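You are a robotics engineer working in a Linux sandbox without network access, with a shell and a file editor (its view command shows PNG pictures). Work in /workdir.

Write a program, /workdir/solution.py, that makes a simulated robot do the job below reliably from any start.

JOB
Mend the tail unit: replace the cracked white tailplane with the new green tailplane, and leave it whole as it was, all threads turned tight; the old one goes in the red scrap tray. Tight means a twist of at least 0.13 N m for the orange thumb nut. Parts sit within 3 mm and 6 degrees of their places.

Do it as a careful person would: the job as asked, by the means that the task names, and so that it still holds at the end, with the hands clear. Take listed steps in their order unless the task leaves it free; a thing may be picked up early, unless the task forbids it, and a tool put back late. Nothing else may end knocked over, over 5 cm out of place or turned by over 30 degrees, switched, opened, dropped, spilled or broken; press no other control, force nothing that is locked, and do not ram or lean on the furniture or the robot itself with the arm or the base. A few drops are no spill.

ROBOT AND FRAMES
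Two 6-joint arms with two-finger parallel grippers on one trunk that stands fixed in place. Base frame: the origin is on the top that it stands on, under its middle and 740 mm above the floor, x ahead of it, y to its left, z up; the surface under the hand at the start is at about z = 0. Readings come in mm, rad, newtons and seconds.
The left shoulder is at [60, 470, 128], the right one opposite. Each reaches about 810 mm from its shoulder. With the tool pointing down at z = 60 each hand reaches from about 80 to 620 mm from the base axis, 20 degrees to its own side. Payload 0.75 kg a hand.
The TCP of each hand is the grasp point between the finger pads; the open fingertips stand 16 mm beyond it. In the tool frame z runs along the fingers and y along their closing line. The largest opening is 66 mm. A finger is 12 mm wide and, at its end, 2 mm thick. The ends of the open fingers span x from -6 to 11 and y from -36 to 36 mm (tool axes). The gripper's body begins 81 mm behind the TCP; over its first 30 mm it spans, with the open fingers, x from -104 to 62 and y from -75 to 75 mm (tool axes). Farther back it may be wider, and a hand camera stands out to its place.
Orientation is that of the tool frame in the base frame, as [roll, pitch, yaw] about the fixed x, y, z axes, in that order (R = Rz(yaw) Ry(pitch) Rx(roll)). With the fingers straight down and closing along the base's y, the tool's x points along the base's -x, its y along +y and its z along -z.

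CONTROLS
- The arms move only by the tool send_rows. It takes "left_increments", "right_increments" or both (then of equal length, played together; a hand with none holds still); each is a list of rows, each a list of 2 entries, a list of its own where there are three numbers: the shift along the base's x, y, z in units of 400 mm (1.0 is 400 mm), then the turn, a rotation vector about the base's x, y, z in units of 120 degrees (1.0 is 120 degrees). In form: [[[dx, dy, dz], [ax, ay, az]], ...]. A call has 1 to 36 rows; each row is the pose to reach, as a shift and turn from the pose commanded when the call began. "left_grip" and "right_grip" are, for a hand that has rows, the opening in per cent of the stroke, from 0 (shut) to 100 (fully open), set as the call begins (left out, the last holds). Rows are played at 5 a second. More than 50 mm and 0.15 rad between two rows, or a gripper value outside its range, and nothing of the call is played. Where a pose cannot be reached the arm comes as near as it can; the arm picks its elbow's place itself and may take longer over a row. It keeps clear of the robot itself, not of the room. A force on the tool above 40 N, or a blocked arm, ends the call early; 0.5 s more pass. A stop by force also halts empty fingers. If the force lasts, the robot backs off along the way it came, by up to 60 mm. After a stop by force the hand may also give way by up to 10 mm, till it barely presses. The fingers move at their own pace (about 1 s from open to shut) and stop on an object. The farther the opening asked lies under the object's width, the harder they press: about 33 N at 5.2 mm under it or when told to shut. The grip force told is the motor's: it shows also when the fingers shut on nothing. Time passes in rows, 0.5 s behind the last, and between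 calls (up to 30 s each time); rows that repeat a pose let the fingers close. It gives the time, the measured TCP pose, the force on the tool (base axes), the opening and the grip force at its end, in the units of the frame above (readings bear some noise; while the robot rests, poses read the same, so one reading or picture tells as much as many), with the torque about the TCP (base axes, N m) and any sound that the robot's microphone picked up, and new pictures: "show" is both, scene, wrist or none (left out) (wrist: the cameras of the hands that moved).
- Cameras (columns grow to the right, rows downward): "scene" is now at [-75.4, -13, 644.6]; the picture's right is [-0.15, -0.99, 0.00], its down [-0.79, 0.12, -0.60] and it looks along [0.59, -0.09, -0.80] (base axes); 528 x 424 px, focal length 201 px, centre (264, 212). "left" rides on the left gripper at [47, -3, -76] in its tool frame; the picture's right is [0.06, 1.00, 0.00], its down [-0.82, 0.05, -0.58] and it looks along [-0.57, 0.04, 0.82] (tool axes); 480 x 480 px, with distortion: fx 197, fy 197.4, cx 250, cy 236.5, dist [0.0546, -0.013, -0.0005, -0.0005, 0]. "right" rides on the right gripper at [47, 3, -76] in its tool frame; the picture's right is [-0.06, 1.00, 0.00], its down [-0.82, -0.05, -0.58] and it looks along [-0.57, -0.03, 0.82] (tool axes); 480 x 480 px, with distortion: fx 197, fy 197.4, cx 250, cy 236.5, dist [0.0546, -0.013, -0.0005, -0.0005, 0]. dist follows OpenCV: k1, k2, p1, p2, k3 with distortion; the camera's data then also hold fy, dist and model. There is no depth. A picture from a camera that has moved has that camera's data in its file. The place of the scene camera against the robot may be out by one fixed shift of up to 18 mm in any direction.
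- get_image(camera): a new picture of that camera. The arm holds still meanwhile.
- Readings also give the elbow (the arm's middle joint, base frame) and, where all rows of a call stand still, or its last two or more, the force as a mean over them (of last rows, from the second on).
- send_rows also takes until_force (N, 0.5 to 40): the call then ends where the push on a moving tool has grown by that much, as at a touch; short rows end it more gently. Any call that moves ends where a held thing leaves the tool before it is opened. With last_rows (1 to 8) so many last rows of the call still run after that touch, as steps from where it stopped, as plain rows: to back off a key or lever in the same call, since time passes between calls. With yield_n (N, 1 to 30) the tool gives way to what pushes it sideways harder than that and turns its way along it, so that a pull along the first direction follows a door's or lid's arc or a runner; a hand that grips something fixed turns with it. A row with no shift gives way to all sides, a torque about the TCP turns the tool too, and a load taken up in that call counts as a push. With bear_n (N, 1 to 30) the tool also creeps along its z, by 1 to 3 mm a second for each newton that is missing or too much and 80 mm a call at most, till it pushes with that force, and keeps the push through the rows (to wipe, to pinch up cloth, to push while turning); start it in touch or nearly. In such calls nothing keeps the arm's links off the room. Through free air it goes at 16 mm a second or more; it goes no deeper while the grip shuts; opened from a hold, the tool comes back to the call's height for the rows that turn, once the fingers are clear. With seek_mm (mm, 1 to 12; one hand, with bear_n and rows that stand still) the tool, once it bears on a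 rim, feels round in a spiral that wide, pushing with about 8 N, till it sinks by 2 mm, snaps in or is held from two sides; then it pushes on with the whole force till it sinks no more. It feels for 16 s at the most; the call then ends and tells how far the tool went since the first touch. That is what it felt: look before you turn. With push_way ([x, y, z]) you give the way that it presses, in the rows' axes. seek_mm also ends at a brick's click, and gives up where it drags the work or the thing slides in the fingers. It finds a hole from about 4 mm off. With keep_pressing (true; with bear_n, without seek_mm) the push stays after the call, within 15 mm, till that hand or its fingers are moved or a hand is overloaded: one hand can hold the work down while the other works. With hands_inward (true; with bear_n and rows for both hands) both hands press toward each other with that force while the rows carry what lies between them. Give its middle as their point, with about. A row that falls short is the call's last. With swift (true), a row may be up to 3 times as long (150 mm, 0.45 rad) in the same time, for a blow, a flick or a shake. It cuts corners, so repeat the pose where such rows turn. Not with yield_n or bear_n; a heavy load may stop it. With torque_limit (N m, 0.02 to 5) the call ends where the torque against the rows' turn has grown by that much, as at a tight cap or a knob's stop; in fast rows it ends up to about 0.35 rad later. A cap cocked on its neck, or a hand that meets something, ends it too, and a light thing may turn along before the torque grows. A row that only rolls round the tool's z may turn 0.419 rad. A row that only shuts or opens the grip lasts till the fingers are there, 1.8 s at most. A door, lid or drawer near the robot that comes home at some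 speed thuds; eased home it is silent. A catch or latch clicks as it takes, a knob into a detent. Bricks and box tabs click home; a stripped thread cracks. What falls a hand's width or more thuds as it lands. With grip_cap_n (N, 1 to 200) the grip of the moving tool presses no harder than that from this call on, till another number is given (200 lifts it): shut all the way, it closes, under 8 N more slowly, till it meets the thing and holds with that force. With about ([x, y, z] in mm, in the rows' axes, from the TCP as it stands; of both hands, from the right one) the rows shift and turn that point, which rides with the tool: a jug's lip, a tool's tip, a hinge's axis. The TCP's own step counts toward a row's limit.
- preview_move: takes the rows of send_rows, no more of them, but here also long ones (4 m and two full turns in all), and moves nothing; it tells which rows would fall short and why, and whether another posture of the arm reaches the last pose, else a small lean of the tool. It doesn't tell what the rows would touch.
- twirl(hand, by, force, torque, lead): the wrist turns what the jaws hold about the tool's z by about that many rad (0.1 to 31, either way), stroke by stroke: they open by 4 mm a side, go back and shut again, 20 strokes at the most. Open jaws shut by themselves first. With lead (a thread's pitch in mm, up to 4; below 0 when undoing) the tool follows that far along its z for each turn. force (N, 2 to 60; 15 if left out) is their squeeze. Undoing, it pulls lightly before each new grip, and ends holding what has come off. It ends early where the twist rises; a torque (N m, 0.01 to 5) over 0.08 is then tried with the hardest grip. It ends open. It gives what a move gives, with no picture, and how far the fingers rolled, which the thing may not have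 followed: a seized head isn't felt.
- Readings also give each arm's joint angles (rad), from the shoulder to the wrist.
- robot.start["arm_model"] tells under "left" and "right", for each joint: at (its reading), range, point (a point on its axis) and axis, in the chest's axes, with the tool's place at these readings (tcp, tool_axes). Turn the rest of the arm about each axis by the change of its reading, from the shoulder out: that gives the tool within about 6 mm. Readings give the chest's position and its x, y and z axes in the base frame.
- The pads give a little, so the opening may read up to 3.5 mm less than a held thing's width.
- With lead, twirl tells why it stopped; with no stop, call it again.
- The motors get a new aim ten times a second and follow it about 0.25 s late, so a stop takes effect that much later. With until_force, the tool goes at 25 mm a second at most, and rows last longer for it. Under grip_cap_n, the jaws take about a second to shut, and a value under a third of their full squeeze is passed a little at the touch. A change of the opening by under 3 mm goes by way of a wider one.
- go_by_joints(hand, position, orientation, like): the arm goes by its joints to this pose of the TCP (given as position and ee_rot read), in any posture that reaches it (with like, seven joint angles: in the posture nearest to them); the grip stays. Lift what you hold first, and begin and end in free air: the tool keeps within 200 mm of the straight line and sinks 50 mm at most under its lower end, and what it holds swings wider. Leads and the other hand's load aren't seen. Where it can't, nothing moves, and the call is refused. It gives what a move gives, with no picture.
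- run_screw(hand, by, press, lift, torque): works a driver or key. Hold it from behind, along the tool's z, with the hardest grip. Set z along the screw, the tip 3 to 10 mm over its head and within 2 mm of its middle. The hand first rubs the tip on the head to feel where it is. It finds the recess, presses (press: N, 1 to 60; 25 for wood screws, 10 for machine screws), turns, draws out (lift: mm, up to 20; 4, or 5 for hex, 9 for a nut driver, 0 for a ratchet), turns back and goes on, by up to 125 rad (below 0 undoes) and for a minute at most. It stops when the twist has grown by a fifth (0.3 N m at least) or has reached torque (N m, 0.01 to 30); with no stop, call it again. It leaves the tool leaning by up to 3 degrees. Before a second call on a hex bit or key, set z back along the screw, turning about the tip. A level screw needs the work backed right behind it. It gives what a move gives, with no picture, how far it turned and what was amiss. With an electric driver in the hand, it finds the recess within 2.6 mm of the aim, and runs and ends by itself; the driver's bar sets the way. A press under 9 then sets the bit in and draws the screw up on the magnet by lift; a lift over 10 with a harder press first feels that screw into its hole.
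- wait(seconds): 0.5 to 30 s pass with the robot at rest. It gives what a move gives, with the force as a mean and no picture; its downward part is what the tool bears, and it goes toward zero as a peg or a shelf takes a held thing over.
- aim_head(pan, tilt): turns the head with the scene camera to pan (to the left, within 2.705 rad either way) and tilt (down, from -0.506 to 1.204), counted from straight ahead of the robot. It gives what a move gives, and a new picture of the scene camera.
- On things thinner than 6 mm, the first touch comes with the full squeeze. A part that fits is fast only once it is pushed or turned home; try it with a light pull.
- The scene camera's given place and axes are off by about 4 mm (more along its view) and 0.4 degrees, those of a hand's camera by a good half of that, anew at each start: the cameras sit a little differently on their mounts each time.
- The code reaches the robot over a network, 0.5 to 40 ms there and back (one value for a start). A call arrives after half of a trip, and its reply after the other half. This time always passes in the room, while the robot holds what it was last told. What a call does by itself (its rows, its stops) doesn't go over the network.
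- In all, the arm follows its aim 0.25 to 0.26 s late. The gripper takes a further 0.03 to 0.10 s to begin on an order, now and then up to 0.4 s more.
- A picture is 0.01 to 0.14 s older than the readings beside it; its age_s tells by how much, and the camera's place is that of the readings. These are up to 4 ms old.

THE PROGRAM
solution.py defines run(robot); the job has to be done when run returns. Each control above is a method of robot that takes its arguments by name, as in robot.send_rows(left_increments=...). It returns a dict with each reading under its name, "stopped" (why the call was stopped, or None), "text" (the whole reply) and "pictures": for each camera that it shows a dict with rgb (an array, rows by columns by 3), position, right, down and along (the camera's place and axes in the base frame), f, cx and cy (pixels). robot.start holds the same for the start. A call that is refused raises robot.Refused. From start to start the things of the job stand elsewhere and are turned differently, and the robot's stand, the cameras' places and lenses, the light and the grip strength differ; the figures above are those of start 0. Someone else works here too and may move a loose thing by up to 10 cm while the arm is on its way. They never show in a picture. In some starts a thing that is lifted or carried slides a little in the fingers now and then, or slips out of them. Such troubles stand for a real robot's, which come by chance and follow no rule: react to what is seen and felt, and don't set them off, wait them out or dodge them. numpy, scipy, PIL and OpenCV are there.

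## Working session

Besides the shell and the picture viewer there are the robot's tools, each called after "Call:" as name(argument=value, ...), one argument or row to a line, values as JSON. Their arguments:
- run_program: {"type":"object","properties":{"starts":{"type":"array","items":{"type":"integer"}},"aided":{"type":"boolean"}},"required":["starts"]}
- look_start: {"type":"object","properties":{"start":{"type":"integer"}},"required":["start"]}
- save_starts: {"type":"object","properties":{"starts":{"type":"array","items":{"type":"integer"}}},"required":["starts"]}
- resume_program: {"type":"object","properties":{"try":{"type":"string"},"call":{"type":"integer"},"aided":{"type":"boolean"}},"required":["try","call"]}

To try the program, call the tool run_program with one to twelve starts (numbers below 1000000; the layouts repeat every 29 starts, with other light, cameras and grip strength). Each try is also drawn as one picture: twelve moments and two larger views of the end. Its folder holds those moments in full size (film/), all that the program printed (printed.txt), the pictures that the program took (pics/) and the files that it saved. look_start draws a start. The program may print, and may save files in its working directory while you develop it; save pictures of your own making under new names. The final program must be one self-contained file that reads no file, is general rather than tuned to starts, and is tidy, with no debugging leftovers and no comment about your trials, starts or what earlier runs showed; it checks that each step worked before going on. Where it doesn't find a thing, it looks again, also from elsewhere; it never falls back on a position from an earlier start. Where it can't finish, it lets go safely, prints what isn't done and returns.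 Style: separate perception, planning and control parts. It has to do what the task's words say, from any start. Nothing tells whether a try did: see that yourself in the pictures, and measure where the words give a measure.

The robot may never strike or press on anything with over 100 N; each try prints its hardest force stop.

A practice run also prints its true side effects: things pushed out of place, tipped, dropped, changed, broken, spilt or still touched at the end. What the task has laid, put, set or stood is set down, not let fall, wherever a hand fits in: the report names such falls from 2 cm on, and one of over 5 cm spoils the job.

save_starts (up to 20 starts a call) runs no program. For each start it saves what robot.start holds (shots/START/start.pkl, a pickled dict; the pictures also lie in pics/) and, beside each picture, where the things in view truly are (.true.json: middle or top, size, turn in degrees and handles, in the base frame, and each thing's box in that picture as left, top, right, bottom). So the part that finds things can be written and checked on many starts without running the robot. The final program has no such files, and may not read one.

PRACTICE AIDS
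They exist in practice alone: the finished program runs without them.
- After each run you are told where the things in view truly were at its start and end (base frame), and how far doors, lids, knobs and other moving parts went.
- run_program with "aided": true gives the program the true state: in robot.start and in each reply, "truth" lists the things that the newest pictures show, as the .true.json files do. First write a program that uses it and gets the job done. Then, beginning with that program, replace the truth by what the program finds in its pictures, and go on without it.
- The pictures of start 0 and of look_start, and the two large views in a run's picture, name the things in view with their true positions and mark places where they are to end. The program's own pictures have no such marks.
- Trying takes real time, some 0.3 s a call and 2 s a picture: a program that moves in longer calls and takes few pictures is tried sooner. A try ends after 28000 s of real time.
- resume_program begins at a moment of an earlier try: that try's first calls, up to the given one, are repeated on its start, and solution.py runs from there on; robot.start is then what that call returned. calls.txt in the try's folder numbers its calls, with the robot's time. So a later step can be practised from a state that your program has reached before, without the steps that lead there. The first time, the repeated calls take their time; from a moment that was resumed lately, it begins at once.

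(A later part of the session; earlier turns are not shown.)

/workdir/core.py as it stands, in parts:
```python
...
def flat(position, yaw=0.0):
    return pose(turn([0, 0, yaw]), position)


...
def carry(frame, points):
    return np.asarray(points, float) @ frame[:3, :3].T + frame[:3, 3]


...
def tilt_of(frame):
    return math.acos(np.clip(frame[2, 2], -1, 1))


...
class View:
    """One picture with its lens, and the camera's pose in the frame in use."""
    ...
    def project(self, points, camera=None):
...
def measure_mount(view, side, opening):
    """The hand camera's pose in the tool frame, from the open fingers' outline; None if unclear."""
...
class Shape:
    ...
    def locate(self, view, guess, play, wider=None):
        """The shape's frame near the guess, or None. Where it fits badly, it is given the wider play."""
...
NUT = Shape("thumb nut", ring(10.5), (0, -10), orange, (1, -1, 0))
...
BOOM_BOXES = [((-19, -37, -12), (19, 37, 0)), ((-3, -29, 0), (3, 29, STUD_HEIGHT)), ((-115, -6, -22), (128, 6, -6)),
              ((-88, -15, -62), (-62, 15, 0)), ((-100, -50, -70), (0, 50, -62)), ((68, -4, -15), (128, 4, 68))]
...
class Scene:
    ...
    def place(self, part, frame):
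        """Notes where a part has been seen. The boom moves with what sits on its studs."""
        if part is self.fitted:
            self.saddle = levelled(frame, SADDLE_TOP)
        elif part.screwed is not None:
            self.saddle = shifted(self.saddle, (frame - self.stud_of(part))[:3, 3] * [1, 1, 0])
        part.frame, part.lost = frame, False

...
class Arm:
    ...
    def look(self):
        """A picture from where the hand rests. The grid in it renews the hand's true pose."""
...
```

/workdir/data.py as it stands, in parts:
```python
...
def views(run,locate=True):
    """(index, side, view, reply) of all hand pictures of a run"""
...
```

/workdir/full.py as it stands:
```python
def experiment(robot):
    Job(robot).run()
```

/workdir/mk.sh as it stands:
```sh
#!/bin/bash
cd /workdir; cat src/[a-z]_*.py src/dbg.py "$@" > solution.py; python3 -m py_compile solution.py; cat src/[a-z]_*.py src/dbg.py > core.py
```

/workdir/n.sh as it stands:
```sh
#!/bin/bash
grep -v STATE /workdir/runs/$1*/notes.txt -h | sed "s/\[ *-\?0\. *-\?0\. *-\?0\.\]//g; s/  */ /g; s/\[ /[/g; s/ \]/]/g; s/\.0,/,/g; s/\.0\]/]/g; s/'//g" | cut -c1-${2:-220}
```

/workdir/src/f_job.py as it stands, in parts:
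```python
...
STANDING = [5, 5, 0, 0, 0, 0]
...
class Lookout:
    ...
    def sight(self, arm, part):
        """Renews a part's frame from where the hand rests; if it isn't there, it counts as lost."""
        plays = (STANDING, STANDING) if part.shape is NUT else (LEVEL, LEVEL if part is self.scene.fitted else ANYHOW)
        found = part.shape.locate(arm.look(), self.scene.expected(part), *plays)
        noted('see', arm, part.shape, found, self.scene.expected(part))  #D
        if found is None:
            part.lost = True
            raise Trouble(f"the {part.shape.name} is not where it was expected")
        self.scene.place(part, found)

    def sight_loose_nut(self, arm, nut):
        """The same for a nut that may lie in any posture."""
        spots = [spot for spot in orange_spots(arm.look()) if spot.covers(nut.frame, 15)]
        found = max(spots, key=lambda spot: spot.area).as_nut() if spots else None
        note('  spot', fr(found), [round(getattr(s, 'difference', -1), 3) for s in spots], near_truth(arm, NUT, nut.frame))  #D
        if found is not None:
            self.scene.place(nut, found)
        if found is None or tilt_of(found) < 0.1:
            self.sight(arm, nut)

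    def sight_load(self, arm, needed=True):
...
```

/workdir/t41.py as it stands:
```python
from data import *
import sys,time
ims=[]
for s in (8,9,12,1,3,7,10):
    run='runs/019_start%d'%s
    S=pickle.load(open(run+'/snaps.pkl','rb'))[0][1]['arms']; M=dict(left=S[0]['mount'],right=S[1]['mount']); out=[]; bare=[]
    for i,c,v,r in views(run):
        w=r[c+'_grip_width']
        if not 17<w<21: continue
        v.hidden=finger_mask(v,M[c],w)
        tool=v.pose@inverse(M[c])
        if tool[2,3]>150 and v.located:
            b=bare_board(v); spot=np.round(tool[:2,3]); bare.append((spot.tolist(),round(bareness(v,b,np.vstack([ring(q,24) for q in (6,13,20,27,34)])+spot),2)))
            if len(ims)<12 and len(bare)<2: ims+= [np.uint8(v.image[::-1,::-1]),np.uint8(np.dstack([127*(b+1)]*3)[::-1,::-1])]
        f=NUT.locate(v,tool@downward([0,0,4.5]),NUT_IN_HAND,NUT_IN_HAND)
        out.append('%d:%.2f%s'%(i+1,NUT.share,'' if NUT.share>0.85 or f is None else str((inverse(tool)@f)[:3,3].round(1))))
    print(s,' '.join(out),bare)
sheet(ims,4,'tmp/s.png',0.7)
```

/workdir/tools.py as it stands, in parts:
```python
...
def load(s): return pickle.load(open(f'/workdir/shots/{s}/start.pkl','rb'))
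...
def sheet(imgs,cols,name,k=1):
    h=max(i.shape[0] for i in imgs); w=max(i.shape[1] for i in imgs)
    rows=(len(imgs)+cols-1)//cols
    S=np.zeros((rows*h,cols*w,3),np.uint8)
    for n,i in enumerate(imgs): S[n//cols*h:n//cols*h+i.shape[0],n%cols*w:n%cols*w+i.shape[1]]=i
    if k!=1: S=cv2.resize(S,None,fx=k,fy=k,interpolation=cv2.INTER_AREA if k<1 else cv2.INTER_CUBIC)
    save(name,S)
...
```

View /workdir/tmp/s.png

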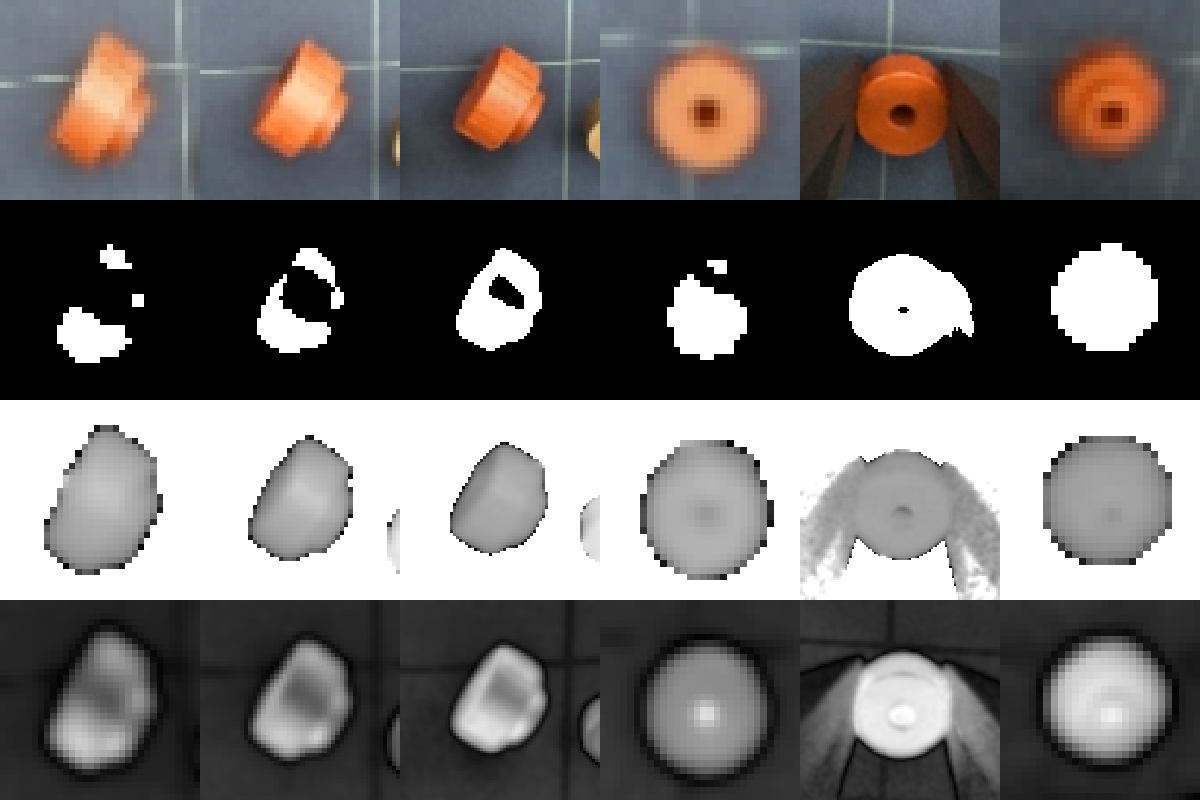

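```bash
cd /workdir; python3 - <<'E'
s=open('t41.py').read()
s=s.replace("S=pickle.load(open(run+'/snaps.pkl','rb'))[0][1]['arms']; M=dict(left=S[0]['mount'],right=S[1]['mount'])","st=pickle.load(open(run+'/log.pkl','rb'))[0][2]; M={c:measure_mount(View(st['pictures'][c]),c,st[c+'_grip_width']) for c in ('left','right')}")
open('t41.py','w').write(s)
E
time python3 t41.py
```

```text
8 43:0.83[-1.3 -0.1  6.2] 46:0.58 47:0.58 48:0.58 49:1.00 50:1.00 51:1.00 52:0.38 53:0.38 54:0.38 55:0.50 [([-36.0, -199.0], np.float64(1.0)), ([-37.0, -259.0], np.float64(1.0)), ([-36.0, -320.0], np.float64(1.0)), ([-101.0, -204.0], np.float64(0.92)), ([-100.0, -258.0], np.float64(0.89)), ([-103.0, -318.0], np.float64(1.0)), ([29.0, -200.0], np.float64(-0.38)), ([31.0, -258.0], np.float64(-0.43)), ([28.0, -317.0], np.float64(-0.34))]
9 39:1.00 43:0.60[ 0.7 -0.1  4.7] 44:0.98 87:0.85 90:0.96 91:0.98 141:1.00 144:1.00 145:1.00 148:1.00 212:0.90 215:0.96 216:0.89 [([-32.0, -202.0], np.float64(1.0)), ([-39.0, 199.0], np.float64(1.0))]
12 48:0.91 52:0.58 53:1.00 90:0.89 93:1.00 94:1.00 143:1.00 146:0.98 147:0.98 155:0.98 239:0.98 242:1.00 243:1.00 252:1.00 [([-38.0, -197.0], np.float64(1.0)), ([-34.0, 199.0], np.float64(1.0))]
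1 40:0.94 44:0.46 45:1.00 82:0.96 85:1.00 86:1.00 132:1.00 135:1.00 136:1.00 143:1.00 145:1.00 217:0.98 220:0.96 221:0.98 228:0.94 [([-31.0, -203.0], np.float64(1.0)), ([-35.0, 198.0], np.float64(1.0))]
3 38:1.00 42:0.58 43:0.96 80:0.94 83:0.56 84:0.56 85:1.00 [([-35.0, -199.0], np.float64(1.0)), ([-37.0, -197.0], np.float64(0.42)), ([-35.0, -259.0], np.float64(1.0))]
7 37:0.92 41:0.56 42:1.00 77:0.92 81:0.56 83:0.56 84:1.00 [([-35.0, -199.0], np.float64(1.0)), ([-36.0, -200.0], np.float64(0.4)), ([-35.0, -260.0], np.float64(1.0))]
10 41:1.00 44:0.50 45:1.00 84:0.98 88:0.56 90:0.58 91:0.98 [([-33.0, -202.0], np.float64(1.0)), ([-30.0, -202.0], np.float64(0.39)), ([-33.0, -261.0], np.float64(1.0))]
real	0m27.831s
user	0m26.703s
sys	0m1.159s
```

View /workdir/tmp/s.png

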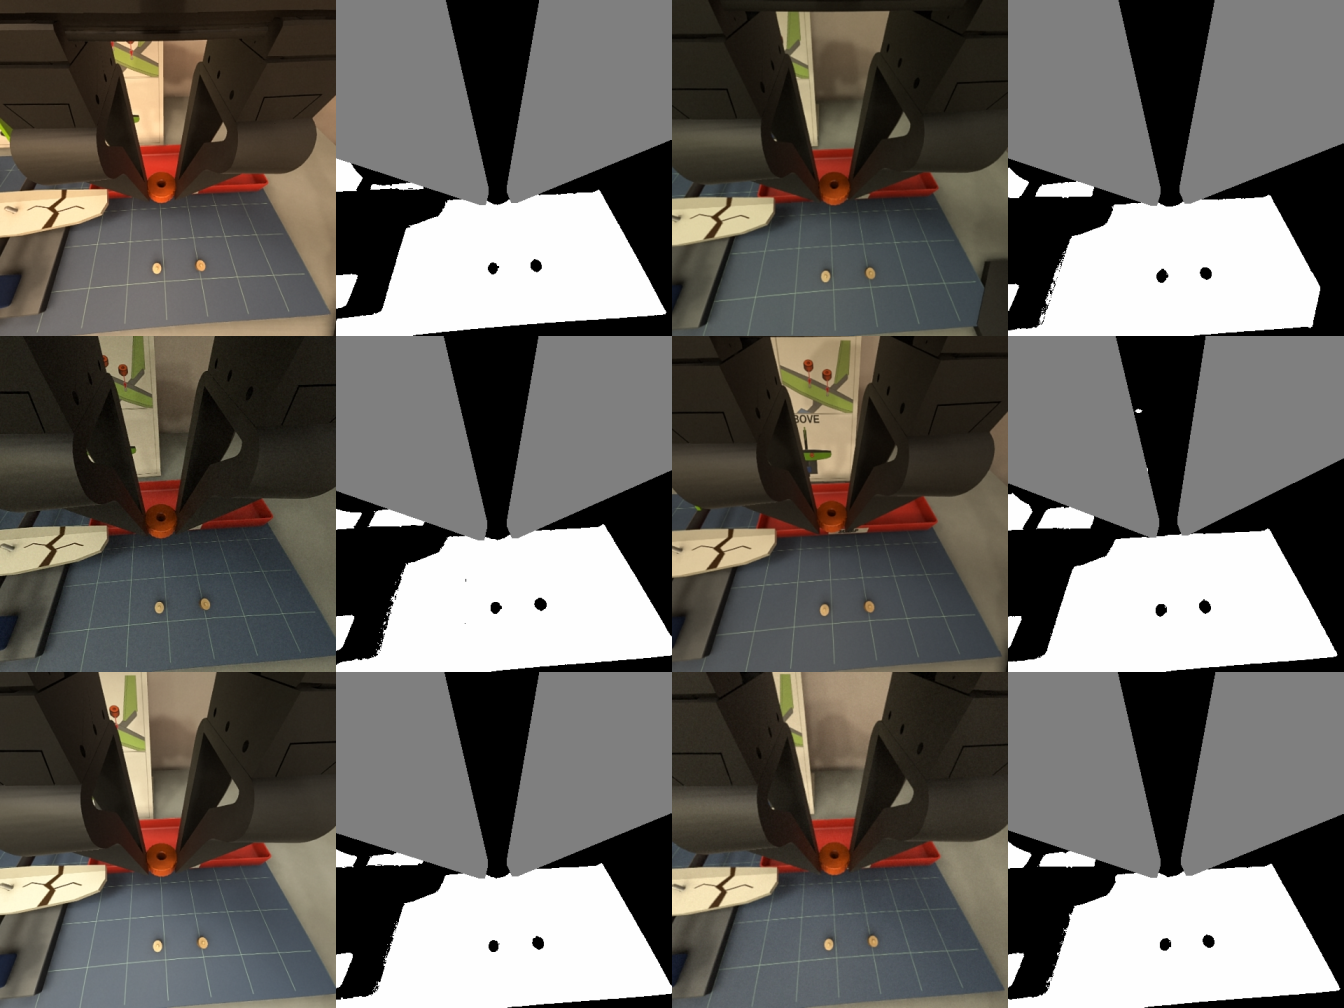

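```bash
cd /workdir; python3 - <<'E'
p='src/f_job.py'; s=open(p).read()
s=s.replace('''        if found is not None:
            self.scene.place(nut, found)
        if found is None or tilt_of(found) < 0.1:
            self.sight(arm, nut)
''','''        if found is None:
            self.sight(arm, nut)
        else:
            refined = NUT.locate(arm.look(), found, STANDING) if tilt_of(found) < 0.1 else None
            self.scene.place(nut, found if refined is None else refined)
''')
open(p,'w').write(s)
E
./mk.sh full.py
```

```text
(no output)
```

Call:
run_program(
  starts=[4,7],
  aided=true,
)

```text
start 4: the program ran to its end; ended at 602 s after 287 calls; force stops 0; side effects: none; picture: runs/023_start4/film.png
truly, at the start (base frame, mm): new green tailplane middle [395.0, 300.0, 33.0], turned -90.0 degrees; orange thumb nut middle [320.0, 76.0, 93.0], turned -90.0 degrees; orange thumb nut middle [320.0, 24.0, 93.0], turned -90.0 degrees; cracked white tailplane middle [320.0, 50.0, 82.0], turned -90.0 degrees; tail scrap top [415.0, -185.0, 13.0], turned -90.0 degrees; tail boom middle [326.0, 50.0, 78.0], turned -90.0 degrees; red scrap tray middle [415.0, -185.0, 24.0], turned -90.0 degrees; tail repair board middle [340.0, 50.0, 15.0], turned -90.0 degrees; tail leaflet middle [599.0, 86.0, 133.0], turned -90.0 degrees
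truly, at the end (base frame, mm): new green tailplane middle [326.0, 61.0, 82.0], turned -86.0 degrees; orange thumb nut middle [324.0, 86.0, 93.0], turned -99.0 degrees; orange thumb nut middle [328.0, 34.0, 93.0], turned -91.0 degrees; cracked white tailplane middle [415.0, -183.0, 17.0], turned -90.0 degrees; tail scrap top [415.0, -185.0, 13.0], turned -90.0 degrees; red scrap tray middle [415.0, -185.0, 24.0], turned -90.0 degrees; tail boom middle [333.0, 61.0, 78.0], turned -86.0 degrees; tail repair board middle [340.0, 50.0, 15.0], turned -90.0 degrees; tail leaflet middle [599.0, 86.0, 133.0], turned -90.0 degrees
The tail unit is mended.

start 7: the program ran to its end; ended at 652 s after 329 calls; force stops 0; side effects: none; picture: runs/023_start7/film.png
truly, at the start (base frame, mm): new green tailplane middle [395.0, 200.0, 33.0], turned -90.0 degrees; orange thumb nut middle [320.0, -24.0, 93.0], turned -90.0 degrees; orange thumb nut middle [320.0, -76.0, 93.0], turned -90.0 degrees; cracked white tailplane middle [320.0, -50.0, 82.0], turned -90.0 degrees; tail scrap top [415.0, -285.0, 13.0], turned -90.0 degrees; tail boom middle [326.0, -50.0, 78.0], turned -90.0 degrees; red scrap tray middle [415.0, -285.0, 24.0], turned -90.0 degrees; tail repair board middle [340.0, -50.0, 15.0], turned -90.0 degrees; tail leaflet middle [615.0, -3.0, 133.0], turned -89.0 degrees
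truly, at the end (base frame, mm): new green tailplane middle [327.0, -66.0, 82.0], turned -96.0 degrees; orange thumb nut middle [330.0, -41.0, 93.0], turned -166.0 degrees; orange thumb nut middle [324.0, -92.0, 93.0], turned 152.0 degrees; cracked white tailplane middle [414.0, -281.0, 17.0], turned -90.0 degrees; tail scrap top [415.0, -285.0, 13.0], turned -90.0 degrees; red scrap tray middle [415.0, -285.0, 24.0], turned -90.0 degrees; tail boom middle [333.0, -67.0, 78.0], turned -96.0 degrees; tail repair board middle [340.0, -50.0, 15.0], turned -90.0 degrees; tail leaflet middle [615.0, -3.0, 133.0], turned -89.0 degrees
The tail unit is mended.
```

```bash
cd /workdir; ./n.sh 023_start7 150 | grep -v "step \|clasp" | sed 's/\[0. 0. 0.\]//' | head -150
```

```text
[1] left mount True
[1] right mount True
[4] left board [335.89 -48.03] [0. 0. 0. 0.05 -0.06 0.01] [-20.12 -0.77 79.] 
[7] right board [338.41 -47.18] [0. 0. 0. -0.04 -0. -0.03] [-20.17 -0.35 79.] [0. 0. 0.06]
[8] search scrap tray True [72.5 -237.5 39.] [-0. -0. -180.] 1.09 [76.26 -235.52 39.] [0. -0. 179.98] 0.74
[9] search green tailplane True [55. 250. 36.] 1.29 [55.17 249.29 36.] [0. 0. 0.05] 1.00
[9] STEP DONE finding the parts 10.7
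[11] see nut r [-20.17 -26.35 100.] [-0. 0. 0.1] d share 1.00 ([-20, -26, 93], -90, 0)
[12] see nut r [-20.2 -26.29 100.] [-0. 0. 0.1] d [-0. 0.1 -0.] share 1.00 ([-20, -26, 93], -90, 0)
[17] see nut r [-19.82 -26.47 100.74] [0. 0. 0.1] d [0.4 -0.2 -0.] share 1.00 ([-20, -26, 94], -118, 0)
[20] see nut r [-19.78 -26.78 101.47] [0. 0. 0.1] d [0. -0.3 -0.] share 0.98 ([-20, -27, 94], -147, 0)
[23] see nut r [-19.83 -27.4 102.21] [-0. 0. 0.1] d [-0. -0.6 -0.] share 1.00 ([-20, -27, 95], -175, 0)
[27] see nut r [-19.79 -27.42 102.95] [0. 0. 0.1] d share 1.00 ([-20, -27, 96], 155, 0)
[30] see nut r [-19.65 -27.35 103.69] [0. 0. 0.1] d [0.1 0.1 -0.] share 1.00 ([-20, -27, 97], 126, 0)
[33] see nut r [-19.41 -27.63 104.43] [-0. 0. 0.1] d [0.2 -0.3 -0.] share 1.00 ([-19, -27, 97], 100, 0)
[37] lift [-18.74 -2.08 86.] [-0. -0. 0.49] 0.63 0.36 ([-18, -2, 82], -90, 0)
[40] bare [-35. -220.] 1.00
[42] load nut r [-33.79 -219.57 38.95] [0. 0.1 0.1] d [1.3 0.1 0.2] share 0.92 ([-34, -219, 32], -154, 1)
[43] parked r at [-35.35 -219. 30.52] tilt [-0.15 -0.14] yaw 0.2 miss [-0.93 -1.13 -1.16] [0.14 0.2 -0.16] F [0.9, -0.3, 2] Mz -0.03 w 18.6 None t 105
[45] see nut r [-34.08 -218.96 23.] d [0.9 1. 0.] share 1.00 ([-34, -219, 16], -154, 0)
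[45] STEP DONE taking off the right nut 108.6
[48] see nut r [-18.63 23.74 100.] [-0. 0. 0.5] d [0.3 -0.2 -0.] share 1.00 ([-19, 24, 93], -90, 0)
[49] see nut r [-18.68 23.82 100.] [-0. 0. 0.5] d [-0.1 0.1 -0.] share 1.00 ([-19, 24, 93], -90, 0)
[54] see nut r [-18.79 24. 100.74] [-0. -0. 0.5] d [-0.1 0.2 -0.] share 1.00 ([-19, 24, 94], -117, 0)
[57] see nut r [-18.55 23.94 101.47] [-0. -0. 0.5] d [0.2 -0.1 -0.] share 0.98 ([-18, 24, 94], -146, 0)
[60] see nut r [-18.48 24.01 102.21] [-0. 0. 0.5] d [0.1 0.1 -0.] share 1.00 ([-18, 24, 95], -174, 0)
[63] see nut r [-17.78 23.57 102.95] [-0. 0. 0.5] d [0.7 -0.4 -0.] share 1.00 ([-18, 24, 96], 156, 0)
[71] see nut r [-17.59 23.57 103.69] [-0. 0. 0.5] d [0.2 0. -0.] share 1.00 ([-17, 24, 97], 127, 0)
[74] see nut r [-17.1 23.21 104.43] [-0. 0. 0.5] d [0.5 -0.4 -0.] share 0.98 ([-17, 23, 97], 102, 0)
[78] lift [-16.46 -3.37 86.] [-0. -0. 1.45] 0.83 0.44 ([-16, -3, 83], -89, 0)
[81] bare [-35. -220.] 0.39
[82] bare [-35. -290.] 1.00
[84] load nut r [-34.66 -288.58 36.96] [0.4 0.3 0.3] d [0.1 0.2 0.4] share 0.92 ([-35, -288, 31], -154, 1)
[85] parked r at [-35.13 -289.08 29.07] tilt [-0.06 0.12] yaw 0.2 miss [0.04 -1.09 -0.75] [-0.12 0.01 -0.2] F [0.5, 0.5, 2.4] Mz -0.05 w 18.6 None t 2
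[87] see nut r [-35.17 -288.69 23.] d [-0.2 1.3 0.] share 1.00 ([-35, -288, 16], -155, 0)
[87] STEP DONE taking off the left nut 212.0
[87] plane grasp right [0. -16. 5.5] [-119.66 119.66 15.04] cost 0.00 crowd 0.0
[89] see white r [-16.37 -3.24 86.] [0. 0. 1.2] d [0.1 0.1 0.] share 0.92 ([-16, -3, 83], -89, 0)
[89] plane grasp right [0. -16. 5.5] [-119.66 119.66 15.04] cost 0.00 crowd 0.0
[91] see white r [-16.55 -3.38 86.01] [0. -0. 1.2] d [-0.2 -0.1 0.] share 0.92 ([-16, -3, 83], -89, 0)
[94] picked r at [-15.88 -19.6 91.11] tilt [-0.3 13.85] yaw 91.3 miss [-0.32 0.23 0.4] [0.33 0.04 -0.1] F [0, -0.5, 0] Mz 0.02 w 51.0 None t 226.0
[94] load white r [-16.61 -3.62 86.46] [0.1 -0.5 1.3] d [0.1 0.1 0.5] share 0.93 ([-16, -3, 83], -89, 0)
[95] load white r [-15.71 -3.7 118.06] [-0.3 -0.1 1.2] d [0.1 0.2 0.] share 0.93 ([-16, -3, 114], -89, 0)
[97] load white r [74.57 -233.65 172.42] [0.2 0.9 0.3] d [-0. 0.1 -0.1] share 0.91 ([75, -234, 169], -90, 1)
[98] load white r [75.94 -236.79 65.95] [0.4 0.3 0.2] d [0. -0.2 0.2] share 0.99 ([76, -236, 63], -90, 0)
[98] see tray r [74.46 -232.4 37.76] [-0. 0. -179.9] d [-1.8 3.1 -1.2] share 0.86 alt 0.74 0.74 ([75, -235, 24], -90, 0)
[99] laid r at [74.34 -248.86 31.49] tilt [-0.24 14.02] yaw 90.2 miss [0.26 0.01 -8.3] [-0.01 -0.19 -0.06] F [0.3, 0.1, 2.6] Mz 0.03 w 51.0 None t 238
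[101] see white r [74.01 -231.08 18.76] [0. -0. 0.4] d [-0.4 1.3 0.] share 0.93 ([74, -231, 17], -90, 0)
[101] STEP DONE laying the white tailplane in the tray 242.1
[101] STEP DONE making the right nut ready 242.1
[101] STEP DONE making the left nut ready 242.1
[104] see boom r [-16.72 -3.06 79.] [0. -0. 1.2] d [-0.2 0.3 -0.] share 0.97 ([-10, -3, 78], -89, 0)
[104] plane grasp left [-0. 16. 5.5] [119.66 119.66 -15.04] cost 0.00 crowd 0.0
[107] see green l [54.75 249.5 36.] [0. 0. 0.1] d [-0.4 0.2 -0.] share 1.00 ([55, 250, 33], -90, 0)
[107] plane grasp left [0. 16. 5.5] [119.66 119.66 -15.04] cost 0.00 crowd 0.0
[109] see green l [54.75 249.62 36.] d [-0. 0.1 -0.] share 1.00 ([55, 250, 33], -90, 0)
[112] picked l at [54.61 265.75 41.75] tilt [-0.01 -14.1] yaw -90.0 miss [0.13 -0.13 -0.25] [-0.07 -0.01 0.02] F [0.7, -1.7, 0.8] Mz -0.02 w 51.0 None
[112] load green l [54.13 249.28 35.79] [-0.1 0.4 0.2] d [-0. 0.1 -0.6] share 0.99 ([54, 250, 33], -90, 0)
[113] load green l [54.06 250.12 65.76] [0. 0.2 0.5] d share 1.00 ([54, 251, 62], -90, 0)
[116] load green l [-13.28 -6.29 114.34] [-0.3 -2. 3.] d [-0. 0.1 -0.] share 1.00 ([-13, -6, 111], -87, 3)
[117] load green l [-17.21 -2.86 103.8] [0.3 0.3 1.2] d share 1.00 ([-17, -2, 101], -89, 1)
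[123] hover l at [-17.51 13.79 111.69] tilt [0.5 -13.79] yaw -89.3 miss [0.44 -0.86 1.21] [-0.44 -0.17 -0.05] F [-1.3, 2.5, -2.1] Mz -0.01 w 51.0 None
[124] load green l [-17.24 -2.77 99.1] [0.2 -0.2 1.2] d [-0.1 0.1 0.] share 1.00 ([-17, -2, 96], -89, 0)
[124] probe 7.3 l at [-17.5 13.1 105.53] tilt [0.41 -14.05] yaw -89.4 miss [0.43 -0.17 7.37] [-0.17 -0.24 0.04] F [3.1, -4.7, 2.2] Mz 0.0 w 51.0 None 
[127] see green l [-16.52 -2.81 86.] [-0. -0. 1.] d [0.2 0.2 -0.] share 0.91 ([-16, -2, 83], -89, 0)
[127] STEP DONE fitting the green tailplane 291.0
[130] spot [-33.74 -219.28 23.] [np.float32(0.007)] ([-34, -219, 16], -154, 0)
[130] nut grasp right [-33.75 -219. 28.5] yaw -0 lean [0. 0. -1.]
[132] spot [-33.78 -219.16 23.] [np.float32(0.007)] ([-34, -219, 16], -154, 0)
[134] picked r at [-34.05 -218.86 28.79] tilt [0.03 -0.08] yaw -0.0 miss [-0.1 -0.09 -0.29] [0.08 0.03 0.01] F [0.3, 0, 5.1] Mz 0.0 w 18.3 None t 305.
[134] load nut r [-34.33 -218.56 22.7] [0.1 0. 0.] d [0.2 0.1 -0.] share 0.96 ([-34, -218, 16], -156, 1)
[138] load nut r [-0.67 -28.34 128.94] [-0.2 -0.6 -0.4] d [-0.2 0. 0.2] share 0.94 ([0, -28, 122], -157, 1)
[138] see boom r [-15.55 -29.22 86.] [0. 0. 1.] d [0.5 -0.4 0.] share 0.78 ([-10, -3, 78], -89, 0)
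[139] load nut r [-15.01 -28.32 113.3] [0. -0.2 1.2] d [0.4 -0.1 -0.6] share 0.94 ([-15, -28, 107], -155, 1)
[145] hover r at [-15.84 -29.74 120.89] tilt [-0.09 -0.43] yaw 1.1 miss [-0.02 0.5 -1.1] [0.35 -0.12 -0.05] F [2.5, 1.8, 0.1] Mz -0.01 w 18.3 None t 3
[146] load nut r [-15.5 -29.43 107.41] [0.1 -0.2 1.] d [-0.1 -0. 0.2] share 0.96 ([-15, -29, 101], -155, 1)
[146] probe 6.0 r at [-15.73 -29.45 113.45] tilt [0.24 0.07] yaw 1.0 miss [-0.12 0.21 6.34] [-0.15 0.21 -0.03] F [2, 3, 1.9] Mz -0.01 w 18.3 None t 32
[148] see nut r [-15.72 -29.56 104.8] [-0. -0. 1.] d [-0.2 -0.3 -0.] share 1.00 ([-16, -29, 98], -155, 0)
[152] see nut r [-15.53 -29.78 104.06] [-0. -0. 1.] d [0.2 -0.2 -0.] share 1.00 ([-15, -29, 97], -130, 0)
[156] see nut r [-15.49 -31.03 103.32] [-0. -0. 1.] d [0. -1.3 -0.] share 1.00 ([-15, -31, 96], -98, 0)
[162] see nut r [-15.72 -31.34 102.58] [-0. -0. 1.] d [-0.2 -0.3 -0.] share 1.00 ([-16, -31, 96], -70, 0)
[166] see nut r [-15.98 -32.18 101.84] [-0. -0. 1.] d [-0.3 -0.8 -0.] share 0.98 ([-16, -32, 95], -43, 0)
[175] see nut r [-15.96 -32.38 101.11] [0. -0. 1.] d [0. -0.2 -0.] share 1.00 ([-16, -32, 94], -14, 0)
[178] see nut r [-16.47 -33.15 100.38] [-0. -0. 1.] d [-0.5 -0.8 -0.] share 1.00 ([-16, -33, 93], 20, 0)
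[208] height [-16.92 -33.56 100.07] [0. -0. 1.01]
[208] see nut r [-16.89 -33.56 100.] [0. -0. 1.] d [-0.4 -0.4 0.] share 1.00 ([-17, -33, 93], 157, 0)
[208] see green r [-16.6 -7.1 86.] [-0. 0. -1.2] d [0.8 0.5 -0.] share 0.83 alt 0.83 0.83 ([-16, -7, 82], -91, 0)
[208] STEP DONE tightening the right nut 440.8
[210] spot [-34.81 -288.96 23.] [np.float32(0.007)] ([-35, -288, 16], -155, 0)
[210] nut grasp right [-34.82 -288.76 28.5] yaw -0 lean [0. 0. -1.]
[212] spot [-34.87 -288.93 23.] [np.float32(0.006)] ([-35, -288, 16], -155, 0)
[218] picked r at [-34.42 -288.84 29.23] tilt [0.53 0.25] yaw 0.0 miss [-0.82 0.11 -0.72] [-0.25 0.53 -0.02] F [3, 1.6, 0.7] Mz -0.01 w 18.6 None t 45
[218] load nut r [-35.14 -288.66 22.66] d [0.1 0.1 -0.2] share 0.98 ([-35, -288, 16], -155, 0)
[222] load nut r [-3.21 17.77 128.12] [-0.8 -0.1 -0.6] d [-0.2 0.1 0.1] share 0.96 ([-3, 18, 122], -156, 1)
[222] see boom r [-15.88 18.25 86.] [-0. 0. -1.2] d [0.2 -0.7 0.] share 0.90 ([-10, -7, 78], -91, 0)
[223] load nut r [-15.44 18.56 113.12] [-0.3 0.1 -1.] d [0.3 -0.1 -0.3] share 0.96 ([-16, 19, 107], -157, 0)
[227] hover r at [-15.35 18.27 120.27] tilt [0.38 -0.2] yaw -1.2 miss [0.05 -0.15 -0.12] [0.43 -0.16 0.03] F [2.5, 4.8, 1.2] Mz -0.01 w 18.6 None t 47
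[228] load nut r [-15.9 18.76 109.11] [-0.1 0. -1.2] d [-0.1 0. 0.4] share 0.92 ([-16, 19, 102], -157, 0)
[228] probe 4.3 r at [-15.17 18.63 115.39] tilt [0.51 0.14] yaw -1.2 miss [-0.13 -0.51 4.75] [0.09 -0.03 0.01] F [2, 2.9, 1.4] Mz 0.0 w 18.6 None t 47
[230] see nut r [-15.74 18.33 104.8] [0. 0. -1.2] d [0.1 0.1 -0.] share 1.00 ([-16, 19, 98], -158, 0)
[238] see nut r [-16.05 18.09 104.06] [-0. -0. -1.2] d [-0.3 -0.2 0.] share 1.00 ([-16, 19, 98], -132, 0)
[244] see nut r [-14.9 16.35 103.32] [0. -0. -1.2] d [1.1 -1.7 0.] share 1.00 ([-15, 17, 97], -103, 0)
[248] see nut r [-14.52 15.69 102.59] [0. -0. -1.2] d [0.4 -0.7 0.] share 1.00 ([-14, 16, 96], -77, 0)
[252] see nut r [-14.22 15.06 101.85] [0. -0. -1.2] d [0.3 -0.6 0.] share 1.00 ([-14, 16, 96], -45, 0)
[255] see nut r [-13.5 13.93 101.11] [0. -0. -1.2] d [0.7 -1.1 0.] share 1.00 ([-13, 15, 95], -16, 0)
[264] see nut r [-12.22 12.28 100.38] [0. -0. -1.2] d [1.3 -1.6 0.] share 1.00 ([-12, 13, 94], 18, 0)
[297] see nut r [-11.47 11.11 100.] [0. 0. -1.2] d [0.8 -1.2 0.] share 1.00 ([-11, 12, 93], 58, 0)
[328] height [-10.26 8.91 100.28] [-0. -0. -1.22]
[328] see nut r [-10.16 8.88 100.] [-0. -0. -1.2] d [1.3 -2.2 0.] share 1.00 ([-10, 9, 93], -166, 0)
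[328] see green r [-13.09 -16.43 86.] [-0. 0. -6.4] d [-2.4 0.7 -0.] share 0.74 alt 0.74 0.74 ([-13, -16, 82], -96, 0)
[328] STEP DONE tightening the left nut 646.7
[330] STEP DONE taking the hands away 651.8
```

```bash
cd /workdir; cat > t42.py <<'E'
from data import *
ims=[]
for run,ns,S in (('023_start7',(104,113),flat([-16.5,-3,79],0.021)),('019_start5',(121,),flat([-19.2,1.3,79],0.054))):
  for i,c,v,r in views('runs/'+run):
    if i+1 in ns:
        k=3; im=cv2.resize(np.uint8(np.clip(v.image*1.5,0,255)),None,fx=k,fy=k,interpolation=cv2.INTER_CUBIC); allp=[]
        for (lo,hi),col in zip(BOOM_BOXES,[(255,255,0),(255,255,255),(255,0,0),(255,0,255),(0,255,255),(0,255,0)]):
            P=v.project(carry(S,list(itertools.product(*zip(lo,hi))))); P=np.int32((P+0.5)*k); allp.append(P)
            for a,b in itertools.combinations(range(8),2):
                if a^b in (1,2,4): cv2.line(im,tuple(map(int,P[a])),tuple(map(int,P[b])),col,1)
        P=np.clip(np.vstack(allp),0,480*k); lo=np.maximum(P.min(0)-40,0); hi=P.max(0)+40
        im=im[lo[1]:hi[1],lo[0]:hi[0]][::-1,::-1]; f=min(700/im.shape[1],700/im.shape[0]); ims.append(cv2.resize(im,None,fx=f,fy=f))
sheet(ims,3,'tmp/s.png',0.8)
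E
python3 t42.py
```

```text
(no output)
```

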